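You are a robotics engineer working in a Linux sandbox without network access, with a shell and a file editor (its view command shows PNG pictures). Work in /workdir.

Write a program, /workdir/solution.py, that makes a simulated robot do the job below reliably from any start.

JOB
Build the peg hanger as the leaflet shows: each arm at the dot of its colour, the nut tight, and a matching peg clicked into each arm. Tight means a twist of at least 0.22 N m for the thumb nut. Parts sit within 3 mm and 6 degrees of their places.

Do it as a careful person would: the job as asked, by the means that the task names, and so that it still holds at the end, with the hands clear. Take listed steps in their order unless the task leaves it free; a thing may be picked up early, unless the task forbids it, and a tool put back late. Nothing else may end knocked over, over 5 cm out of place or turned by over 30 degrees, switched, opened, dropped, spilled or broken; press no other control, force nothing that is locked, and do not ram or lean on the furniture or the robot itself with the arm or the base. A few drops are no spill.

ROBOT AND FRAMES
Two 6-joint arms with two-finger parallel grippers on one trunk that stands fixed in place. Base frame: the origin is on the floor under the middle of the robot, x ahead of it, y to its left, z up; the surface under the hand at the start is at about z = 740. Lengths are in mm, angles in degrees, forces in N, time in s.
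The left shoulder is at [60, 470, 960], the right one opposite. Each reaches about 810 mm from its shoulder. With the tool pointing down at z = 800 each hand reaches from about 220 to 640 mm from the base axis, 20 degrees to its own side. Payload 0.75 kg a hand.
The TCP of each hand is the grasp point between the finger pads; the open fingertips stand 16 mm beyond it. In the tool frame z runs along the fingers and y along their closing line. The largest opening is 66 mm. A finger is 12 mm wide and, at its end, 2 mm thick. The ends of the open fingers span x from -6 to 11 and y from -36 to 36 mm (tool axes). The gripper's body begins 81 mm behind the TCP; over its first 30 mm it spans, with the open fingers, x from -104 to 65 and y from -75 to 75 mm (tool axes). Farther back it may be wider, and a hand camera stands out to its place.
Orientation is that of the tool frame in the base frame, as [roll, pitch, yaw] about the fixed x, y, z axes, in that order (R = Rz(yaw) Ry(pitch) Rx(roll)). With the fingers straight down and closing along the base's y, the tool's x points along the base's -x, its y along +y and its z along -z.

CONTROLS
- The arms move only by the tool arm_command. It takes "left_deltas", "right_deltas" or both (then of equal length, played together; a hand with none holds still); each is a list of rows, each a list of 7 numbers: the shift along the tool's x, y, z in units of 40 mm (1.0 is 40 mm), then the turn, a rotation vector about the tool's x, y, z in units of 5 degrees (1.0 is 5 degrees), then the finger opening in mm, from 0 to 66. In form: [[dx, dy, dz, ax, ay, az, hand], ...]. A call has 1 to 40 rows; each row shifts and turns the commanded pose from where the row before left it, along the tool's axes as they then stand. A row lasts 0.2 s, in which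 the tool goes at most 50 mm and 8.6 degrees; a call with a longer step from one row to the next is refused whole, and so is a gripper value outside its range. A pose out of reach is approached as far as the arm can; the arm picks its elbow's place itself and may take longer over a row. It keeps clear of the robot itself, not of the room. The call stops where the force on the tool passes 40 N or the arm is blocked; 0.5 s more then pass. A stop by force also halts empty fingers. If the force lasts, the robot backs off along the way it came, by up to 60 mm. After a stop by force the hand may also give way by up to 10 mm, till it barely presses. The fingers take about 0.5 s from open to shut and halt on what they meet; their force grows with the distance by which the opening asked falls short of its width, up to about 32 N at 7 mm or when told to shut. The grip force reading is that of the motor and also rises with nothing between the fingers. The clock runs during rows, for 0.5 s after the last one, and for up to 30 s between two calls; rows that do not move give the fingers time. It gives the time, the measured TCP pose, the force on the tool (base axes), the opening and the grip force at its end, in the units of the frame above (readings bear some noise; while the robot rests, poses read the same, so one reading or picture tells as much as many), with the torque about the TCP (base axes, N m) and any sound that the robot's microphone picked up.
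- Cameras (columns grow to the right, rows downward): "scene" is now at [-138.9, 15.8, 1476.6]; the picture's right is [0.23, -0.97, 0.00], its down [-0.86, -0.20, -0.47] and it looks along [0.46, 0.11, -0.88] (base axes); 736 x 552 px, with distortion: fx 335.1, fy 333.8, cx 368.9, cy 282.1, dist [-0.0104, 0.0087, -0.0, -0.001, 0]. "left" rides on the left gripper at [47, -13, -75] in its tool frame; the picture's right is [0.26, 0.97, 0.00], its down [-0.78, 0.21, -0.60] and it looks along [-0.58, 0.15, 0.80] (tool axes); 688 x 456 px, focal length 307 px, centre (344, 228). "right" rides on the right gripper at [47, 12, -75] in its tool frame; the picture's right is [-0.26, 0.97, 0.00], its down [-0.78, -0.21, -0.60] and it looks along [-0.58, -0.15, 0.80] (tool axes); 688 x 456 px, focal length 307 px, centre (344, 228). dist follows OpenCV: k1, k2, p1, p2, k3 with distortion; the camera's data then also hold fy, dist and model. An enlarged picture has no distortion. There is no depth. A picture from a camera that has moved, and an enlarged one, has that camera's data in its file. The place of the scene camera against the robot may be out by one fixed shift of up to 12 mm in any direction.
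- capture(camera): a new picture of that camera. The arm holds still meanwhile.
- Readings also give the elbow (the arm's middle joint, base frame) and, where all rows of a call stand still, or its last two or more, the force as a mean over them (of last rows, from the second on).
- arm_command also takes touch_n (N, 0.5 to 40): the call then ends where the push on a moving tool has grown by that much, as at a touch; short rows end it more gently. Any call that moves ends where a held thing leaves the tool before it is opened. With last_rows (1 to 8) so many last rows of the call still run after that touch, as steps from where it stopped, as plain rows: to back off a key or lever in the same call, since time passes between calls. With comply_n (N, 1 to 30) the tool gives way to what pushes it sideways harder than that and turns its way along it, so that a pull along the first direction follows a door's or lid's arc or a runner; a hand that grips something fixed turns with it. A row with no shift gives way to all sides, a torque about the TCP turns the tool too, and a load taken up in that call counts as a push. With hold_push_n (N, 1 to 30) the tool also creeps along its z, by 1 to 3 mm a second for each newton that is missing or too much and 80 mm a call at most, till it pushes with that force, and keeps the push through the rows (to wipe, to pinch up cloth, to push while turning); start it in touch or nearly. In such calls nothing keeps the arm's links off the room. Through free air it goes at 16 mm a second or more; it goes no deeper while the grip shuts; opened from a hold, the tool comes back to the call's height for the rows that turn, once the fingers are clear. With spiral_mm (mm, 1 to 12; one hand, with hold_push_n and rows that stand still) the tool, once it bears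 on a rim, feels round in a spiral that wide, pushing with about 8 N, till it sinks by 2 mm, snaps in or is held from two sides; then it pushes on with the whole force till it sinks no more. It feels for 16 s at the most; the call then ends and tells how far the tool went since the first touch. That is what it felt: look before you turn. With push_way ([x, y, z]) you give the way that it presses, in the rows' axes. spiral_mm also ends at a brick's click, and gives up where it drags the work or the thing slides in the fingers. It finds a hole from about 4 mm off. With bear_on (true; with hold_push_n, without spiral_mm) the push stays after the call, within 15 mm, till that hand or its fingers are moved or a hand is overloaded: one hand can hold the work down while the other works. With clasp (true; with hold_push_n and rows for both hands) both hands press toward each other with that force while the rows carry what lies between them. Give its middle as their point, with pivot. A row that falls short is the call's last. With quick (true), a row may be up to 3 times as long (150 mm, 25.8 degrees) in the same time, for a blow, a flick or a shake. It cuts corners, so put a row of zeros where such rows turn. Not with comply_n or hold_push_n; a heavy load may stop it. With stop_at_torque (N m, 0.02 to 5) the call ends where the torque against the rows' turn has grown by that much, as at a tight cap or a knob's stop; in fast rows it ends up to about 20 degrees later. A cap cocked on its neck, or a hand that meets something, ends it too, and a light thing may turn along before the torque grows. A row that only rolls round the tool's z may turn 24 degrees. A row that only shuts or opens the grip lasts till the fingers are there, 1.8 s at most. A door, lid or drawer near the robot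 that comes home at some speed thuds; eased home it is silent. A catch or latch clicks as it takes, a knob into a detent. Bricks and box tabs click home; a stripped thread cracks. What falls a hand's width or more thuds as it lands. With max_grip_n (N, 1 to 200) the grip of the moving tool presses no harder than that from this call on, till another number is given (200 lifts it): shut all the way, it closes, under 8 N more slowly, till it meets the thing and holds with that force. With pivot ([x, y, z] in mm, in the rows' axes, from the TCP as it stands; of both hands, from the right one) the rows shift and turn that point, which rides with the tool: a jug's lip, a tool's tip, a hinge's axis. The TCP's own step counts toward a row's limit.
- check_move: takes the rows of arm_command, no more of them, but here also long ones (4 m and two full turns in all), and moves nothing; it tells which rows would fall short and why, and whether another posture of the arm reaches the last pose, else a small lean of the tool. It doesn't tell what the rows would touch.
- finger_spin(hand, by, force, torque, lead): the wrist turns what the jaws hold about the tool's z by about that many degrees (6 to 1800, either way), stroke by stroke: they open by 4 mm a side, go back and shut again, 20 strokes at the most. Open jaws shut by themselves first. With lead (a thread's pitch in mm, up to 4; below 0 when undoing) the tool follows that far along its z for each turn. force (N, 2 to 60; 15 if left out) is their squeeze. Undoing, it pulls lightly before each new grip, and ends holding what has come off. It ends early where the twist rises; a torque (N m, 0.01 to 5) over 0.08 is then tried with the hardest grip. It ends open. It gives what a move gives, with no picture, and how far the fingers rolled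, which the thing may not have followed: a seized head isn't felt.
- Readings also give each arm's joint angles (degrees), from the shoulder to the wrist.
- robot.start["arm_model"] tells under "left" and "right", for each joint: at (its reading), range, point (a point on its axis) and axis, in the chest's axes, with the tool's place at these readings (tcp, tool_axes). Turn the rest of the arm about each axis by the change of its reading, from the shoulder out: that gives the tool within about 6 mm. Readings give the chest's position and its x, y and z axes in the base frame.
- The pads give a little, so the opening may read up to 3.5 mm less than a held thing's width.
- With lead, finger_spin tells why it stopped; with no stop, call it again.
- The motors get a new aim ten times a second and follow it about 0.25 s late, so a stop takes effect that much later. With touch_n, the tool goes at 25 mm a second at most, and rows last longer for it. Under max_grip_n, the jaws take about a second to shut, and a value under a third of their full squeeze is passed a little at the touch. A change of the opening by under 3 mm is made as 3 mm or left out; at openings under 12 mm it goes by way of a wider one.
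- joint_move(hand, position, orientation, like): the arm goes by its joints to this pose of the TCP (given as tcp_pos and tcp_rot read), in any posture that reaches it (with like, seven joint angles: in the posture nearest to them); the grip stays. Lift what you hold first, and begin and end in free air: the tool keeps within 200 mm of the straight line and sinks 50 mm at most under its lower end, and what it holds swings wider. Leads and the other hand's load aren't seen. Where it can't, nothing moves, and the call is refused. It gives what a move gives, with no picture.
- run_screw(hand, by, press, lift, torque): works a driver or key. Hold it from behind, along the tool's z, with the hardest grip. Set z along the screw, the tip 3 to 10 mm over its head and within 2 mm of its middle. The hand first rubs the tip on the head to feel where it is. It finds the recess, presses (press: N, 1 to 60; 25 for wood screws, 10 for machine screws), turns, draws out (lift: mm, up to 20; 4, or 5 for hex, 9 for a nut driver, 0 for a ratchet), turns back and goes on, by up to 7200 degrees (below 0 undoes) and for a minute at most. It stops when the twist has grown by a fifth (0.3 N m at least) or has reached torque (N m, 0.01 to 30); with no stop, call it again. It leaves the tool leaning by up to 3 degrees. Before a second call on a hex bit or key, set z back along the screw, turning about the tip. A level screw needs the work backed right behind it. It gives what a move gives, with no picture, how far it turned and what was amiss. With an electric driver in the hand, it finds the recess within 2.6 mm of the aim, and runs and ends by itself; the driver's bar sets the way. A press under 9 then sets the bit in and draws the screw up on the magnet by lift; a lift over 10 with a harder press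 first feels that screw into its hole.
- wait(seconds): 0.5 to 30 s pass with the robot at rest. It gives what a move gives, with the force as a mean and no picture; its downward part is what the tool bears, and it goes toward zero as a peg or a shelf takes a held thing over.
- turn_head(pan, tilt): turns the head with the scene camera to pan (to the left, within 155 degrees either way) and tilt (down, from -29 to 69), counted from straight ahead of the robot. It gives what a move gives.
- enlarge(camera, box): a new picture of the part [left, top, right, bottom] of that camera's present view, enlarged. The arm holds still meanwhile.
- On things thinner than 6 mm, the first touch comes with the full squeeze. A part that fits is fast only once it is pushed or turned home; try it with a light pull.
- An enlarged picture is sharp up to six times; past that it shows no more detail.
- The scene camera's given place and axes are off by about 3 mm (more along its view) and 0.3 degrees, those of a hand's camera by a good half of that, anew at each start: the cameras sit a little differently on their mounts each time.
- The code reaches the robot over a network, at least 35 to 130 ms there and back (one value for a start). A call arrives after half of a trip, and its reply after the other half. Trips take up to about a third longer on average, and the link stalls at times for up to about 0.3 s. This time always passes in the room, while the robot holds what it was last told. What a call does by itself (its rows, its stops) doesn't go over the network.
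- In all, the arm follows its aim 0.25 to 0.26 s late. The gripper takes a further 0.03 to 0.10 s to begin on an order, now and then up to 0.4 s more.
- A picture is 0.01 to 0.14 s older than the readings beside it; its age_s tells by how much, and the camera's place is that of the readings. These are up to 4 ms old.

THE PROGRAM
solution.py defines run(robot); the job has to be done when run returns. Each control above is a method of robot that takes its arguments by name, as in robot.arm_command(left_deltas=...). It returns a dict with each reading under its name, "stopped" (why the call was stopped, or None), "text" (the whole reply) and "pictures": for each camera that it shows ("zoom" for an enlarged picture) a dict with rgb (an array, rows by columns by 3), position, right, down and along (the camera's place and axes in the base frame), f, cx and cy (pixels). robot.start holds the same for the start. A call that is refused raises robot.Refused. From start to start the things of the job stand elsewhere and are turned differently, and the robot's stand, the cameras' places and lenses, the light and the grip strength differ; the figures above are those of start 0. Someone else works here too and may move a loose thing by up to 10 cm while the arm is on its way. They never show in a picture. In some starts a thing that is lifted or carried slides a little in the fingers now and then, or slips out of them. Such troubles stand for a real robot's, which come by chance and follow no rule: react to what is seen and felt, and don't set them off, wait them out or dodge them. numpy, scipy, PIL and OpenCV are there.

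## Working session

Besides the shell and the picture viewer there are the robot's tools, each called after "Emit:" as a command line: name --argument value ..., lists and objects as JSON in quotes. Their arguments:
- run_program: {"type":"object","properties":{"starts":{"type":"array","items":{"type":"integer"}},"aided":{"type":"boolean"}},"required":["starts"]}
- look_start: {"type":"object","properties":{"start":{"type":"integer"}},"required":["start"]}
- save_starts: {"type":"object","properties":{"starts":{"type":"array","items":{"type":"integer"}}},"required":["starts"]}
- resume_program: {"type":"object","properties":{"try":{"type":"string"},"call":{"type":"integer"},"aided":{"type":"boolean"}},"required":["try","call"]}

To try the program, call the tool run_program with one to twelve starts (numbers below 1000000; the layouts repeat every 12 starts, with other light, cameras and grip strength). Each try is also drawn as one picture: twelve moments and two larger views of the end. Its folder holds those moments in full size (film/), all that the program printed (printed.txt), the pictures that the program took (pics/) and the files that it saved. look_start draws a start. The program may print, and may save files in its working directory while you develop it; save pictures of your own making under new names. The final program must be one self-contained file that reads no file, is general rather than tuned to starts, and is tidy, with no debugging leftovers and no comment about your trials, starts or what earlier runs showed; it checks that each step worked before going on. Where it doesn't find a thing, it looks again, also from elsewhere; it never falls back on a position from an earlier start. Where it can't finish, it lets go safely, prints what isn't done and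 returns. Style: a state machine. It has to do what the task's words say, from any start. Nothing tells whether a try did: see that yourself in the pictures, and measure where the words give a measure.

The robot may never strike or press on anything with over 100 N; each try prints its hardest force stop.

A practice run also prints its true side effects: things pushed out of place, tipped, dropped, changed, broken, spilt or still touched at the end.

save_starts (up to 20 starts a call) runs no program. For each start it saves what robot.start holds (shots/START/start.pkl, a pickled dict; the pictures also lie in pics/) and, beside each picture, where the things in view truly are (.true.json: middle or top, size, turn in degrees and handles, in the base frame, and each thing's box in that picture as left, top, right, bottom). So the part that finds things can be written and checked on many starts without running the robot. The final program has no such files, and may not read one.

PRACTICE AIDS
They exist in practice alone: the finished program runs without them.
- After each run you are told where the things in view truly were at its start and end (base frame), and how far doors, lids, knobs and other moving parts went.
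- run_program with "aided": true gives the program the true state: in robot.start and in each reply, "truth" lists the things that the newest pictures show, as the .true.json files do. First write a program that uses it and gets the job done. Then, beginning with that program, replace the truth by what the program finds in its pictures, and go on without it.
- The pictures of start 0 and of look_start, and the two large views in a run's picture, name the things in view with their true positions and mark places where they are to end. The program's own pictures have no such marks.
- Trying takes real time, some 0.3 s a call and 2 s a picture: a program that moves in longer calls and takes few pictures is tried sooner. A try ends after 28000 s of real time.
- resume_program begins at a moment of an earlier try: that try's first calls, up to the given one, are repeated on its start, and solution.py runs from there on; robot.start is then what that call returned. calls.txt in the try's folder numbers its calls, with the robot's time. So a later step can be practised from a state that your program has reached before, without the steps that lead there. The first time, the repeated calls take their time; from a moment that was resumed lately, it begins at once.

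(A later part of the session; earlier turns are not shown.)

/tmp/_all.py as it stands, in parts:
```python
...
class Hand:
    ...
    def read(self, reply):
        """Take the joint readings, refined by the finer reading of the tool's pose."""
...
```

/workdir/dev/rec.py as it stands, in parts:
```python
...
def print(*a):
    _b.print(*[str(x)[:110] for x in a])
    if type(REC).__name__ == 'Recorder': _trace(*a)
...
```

```bash
cd /workdir && cat src/10_vision.py src/15_gripper.py
```

```text
# ---------------------------------------------------------------- pictures

def ramp(value, low, high):
    return np.clip((value - low) / (high - low), 0, 1)


def colour_map(rgb, colour):
    """How surely each pixel has the named colour, from 0 to 1."""
    hsv = cv2.cvtColor(rgb, cv2.COLOR_RGB2HSV)
    hue, saturation, value = hsv[..., 0], hsv[..., 1], hsv[..., 2]
    if colour == "dark":
        return ramp(value / np.percentile(value[::4, ::4], 65), 0.7, 0.56) * ramp(saturation, 0.4, 0.3)
    low, high, least = HUES[colour]
    off_centre = np.abs(wrap(hue - (low + high) / 2)) - (high - low) / 2
    if colour == "yellow":
        least = np.interp(hue, (low, 60), (0.53, least))
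    return ramp(off_centre, 3, -3) * ramp(saturation, least - 0.05, least + 0.05) * ramp(saturation * value, 10, 18)


HUES = {"red": (-18, 15, 0.33), "yellow": (39, 72, 0.245), "green": (82, 162, 0.26),
        "teal": (166, 198, 0.33), "blue": (202, 242, 0.32)}


class View:
    """A picture with its pinhole camera; `frame` is the camera's pose, which may be off by `doubt` millimetres."""

    def __init__(self, picture):
        self.rgb = cv2.GaussianBlur(picture["rgb"].astype(np.float32), (0, 0), 0.7)
        self.height, self.width = self.rgb.shape[:2]
        self.focal = np.array([picture["f"], picture.get("fy", picture["f"])], float)
        self.centre = np.array([picture["cx"], picture["cy"]], float) - 0.5
        axes = np.column_stack([picture["right"], picture["down"], picture["along"]])
        self.frame = pose(Rotation.from_matrix(axes).as_matrix(), picture["position"])
        self.maps, self.doubt = {}, 0.0

    def map(self, colour):
        if colour not in self.maps:
            self.maps[colour] = colour_map(self.rgb, colour).astype(np.float32)
        return self.maps[colour]

    def pixels(self, points):
        local = apply(inverse(self.frame), points)
        return self.centre + self.focal * local[..., :2] / np.maximum(local[..., 2:], 1)

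    def rays(self, pixels):
        flat = (np.asarray(pixels, float) - self.centre) / self.focal
        return np.concatenate([flat, np.ones_like(flat[..., :1])], -1) @ self.frame[:3, :3].T

    def on_plane(self, pixels, height):
        rays = self.rays(pixels)
        return self.eye + rays * (height - self.eye[2]) / np.minimum(rays[..., 2:], -1e-3)

    def inside(self, pixels, border=3):
        return np.all((pixels > border) & (pixels < np.array([self.width, self.height]) - 1 - border), -1)

    def scale(self, point):
        """Pixels per millimetre at a point."""
        return self.focal[0] / max((point - self.eye) @ self.frame[:3, 2], 20)

    @property
    def eye(self):
        return self.frame[:3, 3]


def sample(image, pixels):
    pixels = pixels.astype(np.float32)
    return cv2.remap(image, pixels[..., 0], pixels[..., 1], cv2.INTER_LINEAR, borderMode=cv2.BORDER_REPLICATE)


# ---------------------------------------------------------------- shapes

class Solid:
    """A convex body, with points along its edges."""

    def __init__(self, corners, spacing=1.5):
        self.corners = np.asarray(corners, float)
        hull = ConvexHull(self.corners)
        self.planes = np.unique(hull.equations.round(5), axis=0)
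        self.triangles = self.corners[hull.simplices]
        rows = []
        for face, (triangle, others) in enumerate(zip(hull.simplices, hull.neighbors)):
            for skipped, other in enumerate(others):
                first, second = hull.equations[face, :3], hull.equations[other, :3]
                if other > face and first @ second < 0.9999:
                    a, b = self.corners[np.delete(triangle, skipped)]
                    count = max(1, round(norm(b - a) / spacing))
                    rows += [[a + (b - a) * (i + 0.5) / count, unit(b - a), first, second] for i in range(count)]
        self.edges = np.array(rows)

    def entry(self, eye, points):
        """Where each ray from the eye through a point enters the body (1 = at the point, inf = never)."""
        slopes = (points - eye) @ self.planes[:, :3].T
        slopes = np.where(np.abs(slopes) < 1e-9, 1e-9, slopes)
        crossings = -(self.planes[:, :3] @ eye + self.planes[:, 3]) / slopes
        enter = np.where(slopes < 0, crossings, -np.inf).max(1)
        leave = np.where(slopes > 0, crossings, np.inf).min(1)
        return np.where((enter < leave) & (leave > 0), enter, np.inf)

    def distance(self, points):
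        """A lower bound of each point's distance from the body; negative inside."""
        return (points @ self.planes[:, :3].T + self.planes[:, 3]).max(-1)


def circle(radius, height, centre=(0, 0), count=24):
    angles = np.arange(count) * 360 / count
    return np.column_stack([centre[0] + radius * cos(angles), centre[1] + radius * sin(angles), np.full(count, height)])


def lathe(profile, centre=(0, 0), count=24):
    """A round body through the given (radius, height) pairs."""
    return Solid(np.vstack([circle(radius, height, centre, count) for radius, height in profile]))


def box(xs, ys, zs, bevel=0.0):
    """A box whose top and bottom edges are bevelled."""
    corners = np.array(list(itertools.product(xs, ys, zs)), float)
    inward = np.sign(corners.mean(0) - corners) * bevel
    return Solid(np.vstack([corners + inward * keep for keep in ([0, 0, 1], [1, 1, 0])]))


def skin(solids, spacing):
    """Points spread over the surface of some bodies."""
    points = []
    for triangle in np.vstack([solid.triangles for solid in solids]):
        count = int(np.linalg.norm(triangle - np.roll(triangle, 1, 0), axis=1).max() / spacing) + 1
        first, second = np.triu_indices(count + 1)
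        points.append(np.column_stack([first, second - first, count - second]) @ triangle / count)
    points = np.vstack([solid.corners for solid in solids] + points)
    return points[np.unique(np.round(points / spacing), axis=0, return_index=True)[1]]


class Mark:
    """A closed level outline on a shape: a patch of a colour, or (colour None) any step in brightness."""

    def __init__(self, points, colour):
        self.points, self.colour = points, colour
        self.tangents = unit(np.roll(points, -1, 0) - np.roll(points, 1, 0))
        self.outward = np.cross(self.tangents, UP)


class Shape:
    """Convex bodies of one colour (None: their outline is not looked for) and the marks on them."""

    def __init__(self, solids, colour=None, marks=()):
        self.solids, self.colour, self.marks = solids, colour, list(marks)
        self.corners = np.vstack([solid.corners for solid in solids])
        self.middle = (self.corners.min(0) + self.corners.max(0)) / 2
        self.radius = np.linalg.norm(self.corners - self.middle, axis=1).max()

    def hides(self, eye, points, depth=1.0):
        hidden = np.zeros(len(points), bool)
        near = np.linalg.norm(np.cross(unit(points - eye), self.middle - eye), axis=1) < self.radius
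        if near.any():
            hidden[near] = np.any([solid.entry(eye, points[near]) < depth for solid in self.solids], 0)
        return hidden

    def distance(self, points):
        return np.min([solid.distance(points) for solid in self.solids], 0)

    def outlines(self, eye):
        """The visible outlines, each as points, tangents, outward directions and the colour inside."""
        found = []
        if self.colour:
            edges = np.vstack([solid.edges for solid in self.solids])
            sight = edges[:, 0] - eye
            edges = edges[(edges[:, 2] * sight).sum(1) * (edges[:, 3] * sight).sum(1) < 0]
            outward = unit(np.cross(edges[:, 1], edges[:, 0] - eye))
            outward *= np.sign((outward * (edges[:, 2] + edges[:, 3])).sum(1))[:, None]
            free = ~(self.hides(eye, edges[:, 0] + 0.15 * outward, 1e9) | self.hides(eye, edges[:, 0] + 0.7 * outward, 1e9))
            found.append((edges[free, 0], edges[free, 1], outward[free], self.colour))
        for mark in self.marks:
            if eye[2] > mark.points[0, 2]:
                free = ~self.hides(eye, mark.points + 0.4 * mark.outward + 0.15 * UP)
                found.append((mark.points[free], mark.tangents[free], mark.outward[free], mark.colour))
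        return found


def covered(view, points, blockers, depth=1.0):
    """Which base-frame points lie behind (with a large depth: or in front of) one of the (shape, pose) pairs."""
    hidden = np.zeros(len(points), bool)
    for shape, frame in blockers:
        into = inverse(frame)
        hidden |= shape.hides(apply(into, view.eye), apply(into, points), depth)
    return hidden


# ---------------------------------------------------------------- fitting a shape to a picture

def find_edges(view, pixels, normals, colour, reach):
    """Search along each normal for the edge; returns its offset in pixels and whether there was one."""
    half = 4
    steps = np.arange(-reach - half, reach + half + 1)
    track = pixels[:, None] + normals[:, None] * steps[None, :, None]
    rgb = sample(view.rgb, track)
    middle = np.arange(half, len(steps) - half)
    if colour in HUES:
        value = sample(view.map(colour), track)
        strength = sum(value[:, middle - k] - value[:, middle + k] for k in (1, 2, 3)) / 3
    else:
        grey = np.log(rgb.sum(-1) + 40)
        brighter = sum(grey[:, middle + k] - grey[:, middle - k] for k in (1, 2))
        strength = np.minimum(1.8 * brighter if colour == "dark" else 2.5 * np.abs(brighter), 1.5)
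    best = np.argmax(strength * (1 - 0.4 * np.abs(steps[middle]) / reach), 1)
    rows = np.arange(len(pixels))
    found = strength[rows, best] > (0.55 if colour else 0.3)
    at = middle[best]
    for _ in range(2):
        window = rgb[rows[:, None], at[:, None] + np.arange(-3, 4)]
        contrast = window[:, 0] - window[:, -1]
        share = ((window - window[:, -1:]) * contrast[:, None]).sum(-1) / np.maximum((contrast ** 2).sum(-1), 1)[:, None]
        offset = steps[at] - 3.5 + np.clip(share, -0.2, 1.2).sum(1)
        at = np.clip(np.round(offset - steps[0]).astype(int), 3, len(steps) - 4)
    return offset, found & view.inside(pixels + normals * offset[:, None])


def visible_outlines(view, shape, frame, blockers):
    """The outlines that the picture should show: points, their pixels, pixel normals and lengths, and the colour."""
    for points, tangents, outward, colour in shape.outlines(apply(inverse(frame), view.eye)):
        placed = apply(frame, points)
        pixels = view.pixels(placed)
        keep = view.inside(pixels, 5) & ((placed - view.eye) @ view.frame[:3, 2] > 10)
        alike = [item for item in blockers if colour and item[0].colour == colour]
        keep &= ~covered(view, placed, blockers) & ~covered(view, apply(frame, points + 1.5 * outward), alike, 1e9)
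        if keep.any():
            points, pixels = points[keep], pixels[keep]
            along = view.pixels(apply(frame, points + 0.1 * tangents[keep])) - pixels
            normals = unit(np.column_stack([along[:, 1], -along[:, 0]]))
            outer = view.pixels(apply(frame, points + 0.1 * outward[keep])) - pixels
            normals *= np.sign((normals * outer).sum(1))[:, None]
            yield points, pixels, normals, np.linalg.norm(along, axis=1), colour


class Matches:
    """The points of a shape's outlines for which a picture shows an edge within `reach` millimetres."""

    def __init__(self, view, blockers, shape, frame, reach):
        self.view, self.scale = view, view.scale(apply(frame, shape.middle))
        self.noise = 0.35 + (0.05 + view.doubt / 3) * self.scale
        self.reach = int(np.clip((reach + view.doubt) * self.scale, 3, 45))
        rows, self.expected = [np.zeros((0, 8))], 0.0
        for points, pixels, normals, lengths, colour in visible_outlines(view, shape, frame, blockers):
            offsets, found = find_edges(view, pixels, normals, colour, self.reach)
            rows.append(np.column_stack([points, pixels + normals * offsets[:, None], normals, lengths / self.scale])[found])
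            self.expected += lengths.sum() / self.scale
        self.points, self.targets, self.normals, lengths = np.split(np.vstack(rows), [3, 5, 7], axis=1)
        self.lengths = lengths[:, 0]

    def misses(self, frame):
        return ((self.view.pixels(apply(frame, self.points)) - self.targets) * self.normals).sum(1)

    def equations(self, frame, narrowing):
        """The normal equations for a step of the pose; far edges count less as `narrowing` goes from 0 to 1."""
        miss, width = self.misses(frame), max(self.reach / 2 / 4 ** narrowing, self.noise)
        slopes = np.column_stack([(self.misses(frame @ untwist(step)) - miss) * 100 for step in np.eye(6) * 0.01])
        independent = min(len(miss), 30) * self.lengths / self.lengths.sum()
        weights = independent / self.noise ** 2 / (1 + (miss / (1.5 * width)) ** 2) ** 2
        return slopes.T @ (slopes * weights[:, None]), slopes.T @ (weights * miss)

    def agreeing(self, frame):
        return self.lengths[np.abs(self.misses(frame)) < 2 * self.noise + 0.1 * self.scale]


class Fit:
    """A fitted pose, its covariance, and how much of the expected outline agrees with it."""

    def __init__(self, frame, covariance, agreeing=(), expected=0.0):
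        self.frame, self.covariance, self.agreeing, self.expected = frame, covariance, agreeing, expected
        self.share, self.count = np.sum(agreeing) / max(expected, 1e-6), len(agreeing)

    def good(self, share=0.6, count=25):
        return self.share >= share and self.count >= count


def fit_shape(sights, shape, start, spread, reaches=(3.0, 1.5, 0.8, 0.5)):
    """Refine a pose until the shape's outlines lie on the edges in some (view, blockers) pairs.

    `spread` is the uncertainty of the starting pose, as six sigmas or a covariance in the shape's axes;
    `reaches` are the search distances of the rounds in millimetres.
    """
    spread = np.asarray(spread, float)
    stiffness = np.linalg.inv(spread) if spread.ndim == 2 else np.diag(spread ** -2.0)
    frame = start
    for reach in reaches:
        matches = [Matches(view, blockers, shape, frame, reach) for view, blockers in sights]
        useful = [match for match in matches if len(match.points) >= 8]
        expected = sum(match.expected for match in matches)
        if not useful:
            return Fit(start, np.linalg.inv(stiffness), (), expected)
        for narrowing in np.linspace(0, 1, 5):
            squares, pulls = zip(*(match.equations(frame, narrowing) for match in useful))
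            information = sum(squares) + stiffness
            frame = frame @ untwist(-np.linalg.solve(information, sum(pulls) + stiffness @ twist(inverse(start) @ frame)))
    return Fit(frame, np.linalg.inv(information), np.concatenate([match.agreeing(frame) for match in useful]), expected)


def paint(view, items, corner=(0, 0), size=None, zoom=1.0, colour=None):
    """A mask of the (shape, pose) pairs in a window of the picture; with a colour, of their marks of that colour."""
    mask = np.zeros((view.height, view.width) if size is None else (size[1], size[0]), np.float32)
    for shape, frame in items:
        patches = [mark.points for mark in shape.marks if mark.colour == colour] if colour else []
        for points in patches or [solid.corners for solid in shape.solids]:
            points = apply(frame, points)
            if ((points - view.eye) @ view.frame[:3, 2]).max() > 3:
                pixels = np.clip((view.pixels(points) - corner) * zoom, -3e4, 3e4)
                cv2.fillConvexPoly(mask, cv2.convexHull((pixels * 16).round().astype(np.int32)), 1, shift=4)
    return mask


class Evidence:
    """How much of a shape's silhouette has its colour in some pictures, leaving out the hands and look-alikes."""

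    def __init__(self, sights, shape):
        self.shape, self.layers = shape, []
        for view, blockers in sights:
            size = (view.width // 4, view.height // 4)
            layer = cv2.resize(view.map(shape.colour) - 0.4, size, interpolation=cv2.INTER_AREA)
            unclear = [item for item in blockers if item[0].colour in ("dark", shape.colour)]
            self.layers.append((view, size, layer * (1 - paint(view, unclear, size=size, zoom=0.25))))

    def __call__(self, frame):
        return sum((paint(view, [(self.shape, frame)], size=size, zoom=0.25) * layer).sum()
                   for view, size, layer in self.layers)


def slide_search(view, shape, frame, reach, blockers=()):
    """Slide a shape across the picture by up to `reach` millimetres to where its colours are; gives pose and score."""
    middle = apply(frame, shape.middle)
    scale = view.scale(middle)
    zoom = min(1.0, 1.6 / scale)
    pixels = np.clip(view.pixels(apply(frame, shape.corners)), -100, np.array([view.width, view.height]) + 100)
    radius = int(reach * scale * zoom) + 1
    corner, size = pixels.min(0) - 4 / zoom, (np.ptp(pixels, axis=0) * zoom).astype(int) + 9
    wide_corner, wide_size = corner - radius / zoom, size + 2 * radius
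    warp = np.column_stack([np.eye(2) * zoom, -wide_corner * zoom])
    corners = apply(frame, shape.corners) - view.eye
    front = view.eye + unit(corners) * np.linalg.norm(corners, axis=1).min()
    unclear = [item for item in blockers if item[0].colour in ("dark", shape.colour) or covered(view, front, [item]).any()]
    seen = 1 - paint(view, unclear, wide_corner, wide_size, zoom)
    score, area = 0, 1.0
    for colour in [shape.colour] if shape.colour else {mark.colour for mark in shape.marks}:
        mask = paint(view, [(shape, frame)], corner, size, zoom, colour)
        evidence = cv2.warpAffine(view.map(colour) - 0.35, warp, tuple(wide_size.tolist())) * seen
        score = score + cv2.matchTemplate(evidence, 1.5 * mask - 0.5 * cv2.dilate(mask, np.ones((7, 7))), cv2.TM_CCORR)
        area += mask.sum()
    steps = np.arange(-radius, radius + 1)
    _, best, _, place = cv2.minMaxLoc(score / area - 0.03 * (steps[:, None] ** 2 + steps ** 2) / radius ** 2)
    ray = view.rays(view.pixels(middle) + (np.array(place) - radius) / zoom)
    return shifted(frame, view.eye + unit(ray) * norm(middle - view.eye) - middle), best


# ---------------------------------------------------------------- the gripper, in the tool frame

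PINCH = np.array([3.5, 0.0, 15.0])
WIDEST = 66.0


def tool_axes(azimuth, tilt):
    """Fingers leaning from straight down toward an azimuth, closing level, with the camera underneath."""
    return rot_z(azimuth) @ rot_y(180 - tilt)


def finger_shape(sign):
    sections = [(16.3, -1.5, 8.5, 0, 2), (-8, -11.5, 13.8, 2.7, 13.2), (-30, -20.5, 18.5, 5.2, 23.3),
                (-47, -28, 28.5, 7.1, 27.5), (-72, -19.5, 19.5, 8.2, 28.3)]
    corners = [[(x, sign * y, z) for x in sides[:2] for y in sides[2:]] for z, *sides in sections]
    return Shape([Solid(np.vstack(corners[first:last])) for first, last in ((0, 2), (1, 3), (2, 5))], "dark")


class Gripper:
    """The bodies of one hand, and points on them for collision checks; the first `tips` are on the fingertips."""

    FINGERS = {sign: finger_shape(sign) for sign in (1, -1)}

    def __init__(self, side):
        camera = 12.5 if side == "right" else -12.5
        camera = box((42, 64), (camera - 11, camera + 11), (-93, -70))
        bulk = [box((-20, 20), (-76, 76), (-99, -72)), box((-40, 45), (-23, 23), (-135, -85)),
                box((-36, 36), (-36, 36), (-235, -135)), box((-119, -40), (-24, 24), (-140, -93))]
        self.palm = Shape([camera] + bulk, "dark")
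        solids = self.FINGERS[1].solids
        tip, rest = np.vstack([solids[0].corners, skin(solids[:1], 3.5)]), skin(solids[1:], 9)
        groups = [(tip, 1), (tip * [1, -1, 1], -1), (rest, 1), (rest * [1, -1, 1], -1),
                  (np.vstack([skin([camera], 9), skin(bulk, 19)]), 0)]
        self.points = np.vstack([points for points, _ in groups])
        self.travel = np.vstack([np.tile([0, sign / 2, 0], (len(points), 1)) for points, sign in groups])
        self.tips = 2 * len(tip)

    def cloud(self, opening):
        return self.points + opening * self.travel

    def fingers(self, tool, opening):
        return [(shape, tool @ pose(None, (0, sign * opening / 2, 0))) for sign, shape in self.FINGERS.items()]

    def bodies(self, tool, opening):
        return self.fingers(tool, opening) + [(self.palm, tool)]


class Grip:
    """A way to hold a part: `frame` is the tool's pose in the part's frame. Only `precise` ones serve to fit it.

    `swivel` is how far the fingers can turn a lying part into line as they shut, ending in the grip `square`.
    """

    def __init__(self, point, axes, width, cost, play=12.0, precise=True, swivel=0):
        self.frame = pose(axes, np.asarray(point, float) - axes @ PINCH)
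        self.point, self.width, self.cost, self.precise = np.asarray(point, float), width, cost, precise
        self.opening, self.swivel, self.square = min(width + play, WIDEST), swivel, self

    def likeness(self, other):
        """2 for the same grip, 1 for one that comes from about the same way, else 0."""
        return int(self.square is other) + int(self.frame[:3, 2] @ other.frame[:3, 2] > cos(22))
```

```bash
cd /workdir && cat src/30_links.py src/35_finding.py; cat src/[0-9]*.py > /tmp/final.py; awk 'length>120' /tmp/final.py | wc -l; awk 'length>130' /tmp/final.py | wc -l; python3 -m pyflakes /tmp/final.py 2>&1 | head; python3 - <<'EOF'
import ast,re,collections
s=open('/tmp/final.py').read(); t=ast.parse(s)
names=set()
for n in ast.walk(t):
    if isinstance(n,(ast.FunctionDef,ast.ClassDef)): names.add(n.name)
    if isinstance(n,ast.Name) and isinstance(n.ctx,ast.Store): names.add(n.id)
    if isinstance(n,ast.Attribute) and isinstance(n.ctx,ast.Store): names.add(n.attr)
    if isinstance(n,ast.arg): names.add(n.arg)
loads=collections.Counter()
for n in ast.walk(t):
    if isinstance(n,ast.Name) and isinstance(n.ctx,ast.Load): loads[n.id]+=1
    if isinstance(n,ast.Attribute) and isinstance(n.ctx,ast.Load): loads[n.attr]+=1
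print('unused',[n for n in names if not loads[n]])
for f in ast.walk(t):
    if isinstance(f,ast.FunctionDef):
        st={n.id for n in ast.walk(f) if isinstance(n,ast.Name) and isinstance(n.ctx,ast.Store)}|{a.arg for a in f.args.args}
        ld={n.id for n in ast.walk(f) if isinstance(n,ast.Name) and isinstance(n.ctx,ast.Load)}
        u=st-ld-{'_','self'}
        if u: print(f.name,u)
EOF
```

```text
# ---------------------------------------------------------------- the robot's geometry

def turns(axis, angles):
    """Rotations about the y (1) or z (2) axis, one for each angle."""
    a, b = (2, 0) if axis == 1 else (0, 1)
    matrices = np.zeros(np.shape(angles) + (3, 3))
    matrices[..., axis, axis] = 1
    matrices[..., a, a] = matrices[..., b, b] = cos(angles)
    matrices[..., b, a], matrices[..., a, b] = sin(angles), -sin(angles)
    return matrices


class Links:
    """The kinematics of one arm. Joints: waist, shoulder, elbow, forearm roll, wrist bend, wrist roll."""

    UPPER_ARM = np.array([59.5, 0, 300])
    FOREARM, HAND = 300.0, 199.7
    STRAIGHT = bearing(UPPER_ARM[[2, 0]])
    LOWEST = np.array([-150, -60, STRAIGHT + 18, -160, 12, -160])
    HIGHEST = np.array([150, 70, 150, 160, 116, 160])

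    def __init__(self, side):
        self.sign = -1 if side == "left" else 1
        self.shoulder = np.array([60.0, -470.0 * self.sign, 960.0])

    def chain(self, angles):
        """The frames of the upper arm, the forearm, the wrist and the tool."""
        angles = np.asarray(angles, float)
        frames = np.zeros(angles.shape[:-1] + (4, 4, 4))
        frames[..., 3, 3] = 1
        upper = turns(2, self.sign * angles[..., 0]) @ turns(1, angles[..., 1])
        fore = upper @ turns(1, angles[..., 2])
        wrist = fore @ turns(2, self.sign * angles[..., 3]) @ turns(1, angles[..., 4])
        tool = wrist @ turns(2, self.sign * angles[..., 5])
        place = self.shoulder
        for link, (axes, step) in enumerate([(upper, 0), (fore, upper @ self.UPPER_ARM),
                                             (wrist, fore[..., 2] * self.FOREARM), (tool, tool[..., 2] * self.HAND)]):
            place = place + step
            frames[..., link, :3, :3], frames[..., link, :3, 3] = axes, place
        return frames

    def forward(self, angles):
        return self.chain(angles)[..., 3, :, :]

    def jacobian(self, angles):
        """The TCP's shift (mm) and turn (degrees) for one degree of each joint."""
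        upper, fore, wrist, tool = self.chain(angles)
        axes = np.array([self.sign * UP, upper[:3, 1], upper[:3, 1], self.sign * fore[:3, 2], wrist[:3, 1],
                         self.sign * tool[:3, 2]])
        pivots = np.array([upper, upper, fore, wrist, wrist, wrist])[:, :3, 3]
        return np.vstack([np.radians(np.cross(axes, tool[:3, 3] - pivots)).T, axes.T])

    def solve(self, frames):
        """The joint angles for tool poses, with the elbow up and a positive wrist bend; nan out of reach."""
        frames = np.asarray(frames)
        x, y, z = np.moveaxis(frames[..., :3, 3] - self.HAND * frames[..., :3, 2] - self.shoulder, -1, 0)
        upper = norm(self.UPPER_ARM)
        closing = (x * x + y * y + z * z - upper ** 2 - self.FOREARM ** 2) / (2 * upper * self.FOREARM)
        bend = np.degrees(np.arccos(np.where(np.abs(closing) < 1, closing, np.nan)))
        waist = bearing((x, y))
        shoulder = (bearing((z, np.hypot(x, y))) - self.STRAIGHT
                    - bearing((upper + self.FOREARM * cos(bend), self.FOREARM * sin(bend))))
        fore = turns(2, waist) @ turns(1, shoulder + bend + self.STRAIGHT)
        hand = np.moveaxis(np.swapaxes(fore, -1, -2) @ frames[..., :3, :3], (-2, -1), (0, 1))
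        return np.stack([self.sign * waist, shoulder, bend + self.STRAIGHT, self.sign * bearing(hand[:, 2]),
                         np.degrees(np.arccos(np.clip(hand[2, 2], -1, 1))),
                         self.sign * bearing((-hand[2, 0], hand[2, 1]))], -1)

    def room(self, angles):
        """The degrees left to the nearest joint limit; negative beyond one or out of reach."""
        return np.nan_to_num(np.minimum(angles - self.LOWEST, self.HIGHEST - angles).min(-1), nan=-90)

    def lag(self, angles, direction):
        """How far the motors' aim has to lead the joints, against gravity and friction, to move them that way."""
        upper, fore, wrist, _ = self.chain(angles)[:, :2, 3]
        load = (norm(fore - upper) * np.sign(angles[1] + self.STRAIGHT) + norm(wrist - upper)) / 1000
        middle = np.array([0, 0.07 - 2.4 * load, -0.1, 0, -0.2, 0])
        width = np.array([0.15, 0.48 + 0.9 * load, 0.45, 0.15, 0.22, 0.15])
        return middle + width * direction


# ---------------------------------------------------------------- finding things in the scene camera's pictures

def plan_view(view, height, xs, ys, step):
    """The picture as seen from straight above at some height, and the point of each of its cells."""
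    x, y = np.meshgrid(np.arange(*xs, step), np.arange(*ys, step), indexing="ij")
    points = np.stack([x, y, np.full_like(x, height)], -1)
    return cv2.cvtColor(sample(view.rgb, view.pixels(points)), cv2.COLOR_RGB2HSV), points


def find_stand(view):
    """The middle of the wooden ring that holds the hub."""
    hsv, points = plan_view(view, HUB_TOP + STAND_RIM, (200, 900), (-500, 500), 4.0)
    wood = (np.abs(hsv[..., 0] - 36) < 18) & (hsv[..., 1] > 0.22)
    radius = np.hypot(*np.mgrid[-38:39, -38:39]) * 4
    pattern = 1.0 * (np.abs(radius - 91) < 31) - (np.abs(radius - 142) < 8) - 2 * (radius < 38)
    score = cv2.filter2D(wood.astype(np.float32), -1, pattern)
    return points[np.unravel_index(score.argmax(), score.shape)]


def find_hub(view):
    """The hub's pose from its ring of dots, and the colour of each slot; None if the dots do not show."""
    colours, dots = [], []
    for colour in COLOURS:
        _, _, stats, centres = cv2.connectedComponentsWithStats((view.map(colour) > 0.5).astype(np.uint8))
        for stat, dot in zip(stats[1:], view.on_plane(centres[1:], HUB_TOP)):
            if 35 < stat[cv2.CC_STAT_AREA] / view.scale(dot) ** 2 / -unit(dot - view.eye)[2] < 100:
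                colours.append(colour)
                dots.append(dot)
    if len(dots) < 6:
        return None

    def gaps(frame):
        return np.linalg.norm(apply(frame, circle(DOT_CIRCLE, 0, count=8))[:, None] - dots, axis=2)

    frames = [upright((bearing(a - b) + 22.5) % 45 - 22.5, (a + b) / 2) for a, b in itertools.combinations(dots, 2)]
    frame = min(frames, key=lambda frame: np.minimum(gaps(frame).min(1), 4).sum())
    seen = [colours[row.argmin()] if row.min() < 4 else None for row in gaps(frame)]
    seen = [colour or seen[k - 4] for k, colour in enumerate(seen)]
    return (frame, seen) if all(seen.count(colour) == 2 for colour in COLOURS) else None


def find_leaflet(view, hub, blockers):
    """The leaflet as a wall that leans back from the near edge of the bright sheet behind the stand."""
    hsv, points = plan_view(view, TABLE, (hub[0, 3] + 60, hub[0, 3] + 400), (-520, 520), 4.0)
    hidden = covered(view, points.reshape(-1, 3), blockers).reshape(points.shape[:2])
    sheet = (hsv[..., 2] > 1.2 * np.percentile(hsv[..., 2], 35)) & (hsv[..., 1] < 0.2) & ~hidden
    sheet = cv2.morphologyEx(sheet.astype(np.uint8), cv2.MORPH_OPEN, np.ones((2, 4))) > 0
    columns = np.flatnonzero(sheet.any(0))
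    if len(columns) < 20:
        return None
    edge = points[sheet[:, columns].argmax(0), columns]

    def foot_at(yaw):
        depths = edge @ rot_z(yaw)[:, 0]
        depth = np.percentile(depths, 8)
        return (np.abs(depths - depth) < 4).sum(), yaw, depth

    _, yaw, depth = max(map(foot_at, range(-30, 31)))
    across = np.percentile(edge @ rot_z(yaw)[:, 1], [1, 99])
    steps = [box((18 * k, 220), across, (0, 40 * k + 40)) for k in range(8)]
    return Shape(steps), upright(yaw, rot_z(yaw) @ (depth - 3, 0, TABLE))


def blobs(view, colour, known):
    """The pixels of each patch of a colour that lies outside a mask of known things, nearest first."""
    mask = ((view.map(colour) > 0.5) & (known == 0)).astype(np.uint8)
    mask = cv2.morphologyEx(mask, cv2.MORPH_OPEN, np.ones((2, 2)))
    count, labels, stats, centres = cv2.connectedComponentsWithStats(cv2.dilate(mask, np.ones((7, 5))))
    for label in range(1, count):
        if stats[label, cv2.CC_STAT_AREA] > 60:
            pixels = np.argwhere((labels == label) & (mask > 0))[:, ::-1].astype(float)
            if 110 < len(pixels) / view.scale(view.on_plane(centres[label], TABLE)) ** 2 < 5000:
                yield pixels


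def guesses(view, part, pixels, ground):
    """The poses in which a part could make a patch, the usual ones first."""
    floor = ground(view, pixels.mean(0))
    spots = view.on_plane(pixels, floor + 8)
    middle = spots.mean(0)
    yaw = bearing(np.linalg.svd(spots[:, :2] - middle[:2], full_matrices=False)[2][0])
    if isinstance(part, Peg):
        yield [raised(upright(turn, view.on_plane(pixels.mean(0), RACK_TOP + 30)), -30) for turn in (0, 90)]
        yield [part.laid(rest, yaw + turn, middle, floor) for rest in part.rests[1:] for turn in (0, 180)]
    elif isinstance(part, Arm):
        for rests in (part.rests[:1], part.rests[1:]):
            yield [part.laid(rest, yaw + turn, middle, floor) for rest in rests for turn in (0, 180)]
    else:
        yield [part.laid(part.rests[0], turn, middle, floor) for turn in (0, 15, 30)[:3 if isinstance(part, Nut) else 1]]


def level_with(view, part, frame, like):
    """The part moved along the line of sight to the height that it has in another pose."""
    middle = apply(frame, part.shape.middle)
    return shifted(frame, view.on_plane(view.pixels(middle), apply(like, part.shape.middle)[2]) - middle)


def explain(view, candidates, pixels, ground, blockers, favour):
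    """The one of the candidate parts that makes a patch, or None. The usual poses score `favour` more."""
    best, best_score = None, 0.5
    rounds = [guesses(view, part, pixels, ground) for part in candidates]
    for frames in itertools.zip_longest(*rounds, fillvalue=[]):
        for part, guess in [(part, guess) for part, some in zip(candidates, frames) for guess in some]:
            start = level_with(view, part, slide_search(view, part.shape, guess, 28, blockers)[0], guess)
            slack = 0.3 if part.settled(guess) else 4
            fit = fit_shape([(view, blockers)], part.shape, start, part.loosely(start, (9, 9, 5, slack, slack, 12)),
                            (4, 2, 1.5))
            mask = cv2.dilate(paint(view, [(part.shape, fit.frame)]), np.ones((3, 3)))
            score = fit.share * sample(mask, pixels[None]).mean() * min(1, fit.count / 30)
            score *= part.credit(view, fit.frame, blockers)
            if score > best_score:
                best, best_score = type(part)(part.colour, level_with(view, part, fit.frame, guess)), score
        best_score += favour * (best is not None)
        if best_score > 0.9:
            break
    return best


def find_parts(view, ground, blockers, known, favour):
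    """The parts in a picture that are not among the known ones."""
    mask = cv2.dilate(paint(view, known), np.ones((5, 5)))
    patches = [(colour, pixels) for colour in COLOURS + ("teal", "dark") for pixels in blobs(view, colour, mask)]
    found = []
    for colour, pixels in sorted(patches, key=lambda patch: -patch[1][:, 1].max()):
        spot = view.on_plane(pixels.mean(0), TABLE)
        if 200 < spot[0] < 920 and abs(spot[1]) < 640 and view.inside(pixels).all():
            candidates = [kind(colour) for kind in {"teal": [Nut], "dark": [Disc]}.get(colour, [Arm, Peg])]
            part = explain(view, candidates, pixels, ground, blockers + [other.item for other in found], favour)
            found += [part] if part else []
    return found
20
0
python3.13: No module named pyflakes
unused ['_', '__call__']
credit {'frame', 'blockers', 'view'}
```

```bash
cd /workdir && grep -n -E '^.{121,}$' src/[0-9]*.py | cut -c1-200
```

```text
src/10_vision.py:170:            free = ~(self.hides(eye, edges[:, 0] + 0.15 * outward, 1e9) | self.hides(eye, edges[:, 0] + 0.7 * outward, 1e9))
src/10_vision.py:211:        share = ((window - window[:, -1:]) * contrast[:, None]).sum(-1) / np.maximum((contrast ** 2).sum(-1), 1)[:, None]
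src/10_vision.py:244:            rows.append(np.column_stack([points, pixels + normals * offsets[:, None], normals, lengths / self.scale])[found])
src/10_vision.py:293:            frame = frame @ untwist(-np.linalg.solve(information, sum(pulls) + stiffness @ twist(inverse(start) @ frame)))
src/10_vision.py:338:    unclear = [item for item in blockers if item[0].colour in ("dark", shape.colour) or covered(view, front, [item]).any()]
src/20_parts.py:86:        """A grip turned about the vertical and the lying part's length, and raised so that both fingers clear the ground."""
src/35_finding.py:91:        yield [part.laid(part.rests[0], turn, middle, floor) for turn in (0, 15, 30)[:3 if isinstance(part, Nut) else 1]]
src/45_eyes.py:62:        spread = np.array([joints, joints, [2.5] * 6, [7, 7, 7, 0.3, 0.3, 0.3], mount, mount, [99, 99, 0.2, 0.1, 0.1, 99]])
src/50_planning.py:48:                cost += [sum(grip.likeness(other) for side, other in self.failed if side == hand.side) for grip in grips]
src/50_planning.py:60:            turned = [part.askew(grip, yaw, roll) for grip in grips if abs(yaw) <= grip.swivel] if yaw or roll else grips
src/50_planning.py:61:            found += self.holds([part.frame], self.either_hand(turned), bool(yaw or roll) + abs(yaw) / 16 + (roll / 10) ** 2)
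src/50_planning.py:100:        frames = [part.laid(rest, yaw, spot, TABLE) for rest in rests for spot in self.SPOTS for yaw in range(0, 360, 20)]
src/50_planning.py:106:        pairs = [(downs, ups) for downs, ups in zip(self.linked(frames, takes), self.linked(frames, puts)) if downs and ups]
src/50_planning.py:159:        puts = self.best_of_each(self.holds(goals, self.either_hand(grip for grip in part.grips if grip.precise), costs))
src/50_planning.py:171:            upright_again = self.best_of_each(self.holds(self.table_poses(part.rests[:1]), self.either_hand(part.grips)))
src/50_planning.py:245:    arms = [Seat(2 if colour in COLOURS[:2] else 3, Arm, colour, hub, upright(45 * k, rot_z(45 * k) @ SLOT), -SLOT[2], 3)
src/60_world.py:44:            if thing and thing.shape.distance(apply(inverse(thing.frame), view.on_plane(pixel, height + 6) - 11 * UP)) < 0:
src/60_world.py:51:        return fit_shape([(view, self.blockers(view, thing))], thing.shape, start, thing.loosely(start, sigmas), reaches)
src/60_world.py:114:                starts = [self.hub.frame @ pose(rot_z(yaw)) @ inverse(self.hub.frame) @ arm.frame for yaw in (0, 3, -3, 6, -6)]
src/70_job.py:51:                self.world = World(self.eyes, self.hands, hub, colours, find_leaflet(whole, hub, [(stand_shape(), hub)]))
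```

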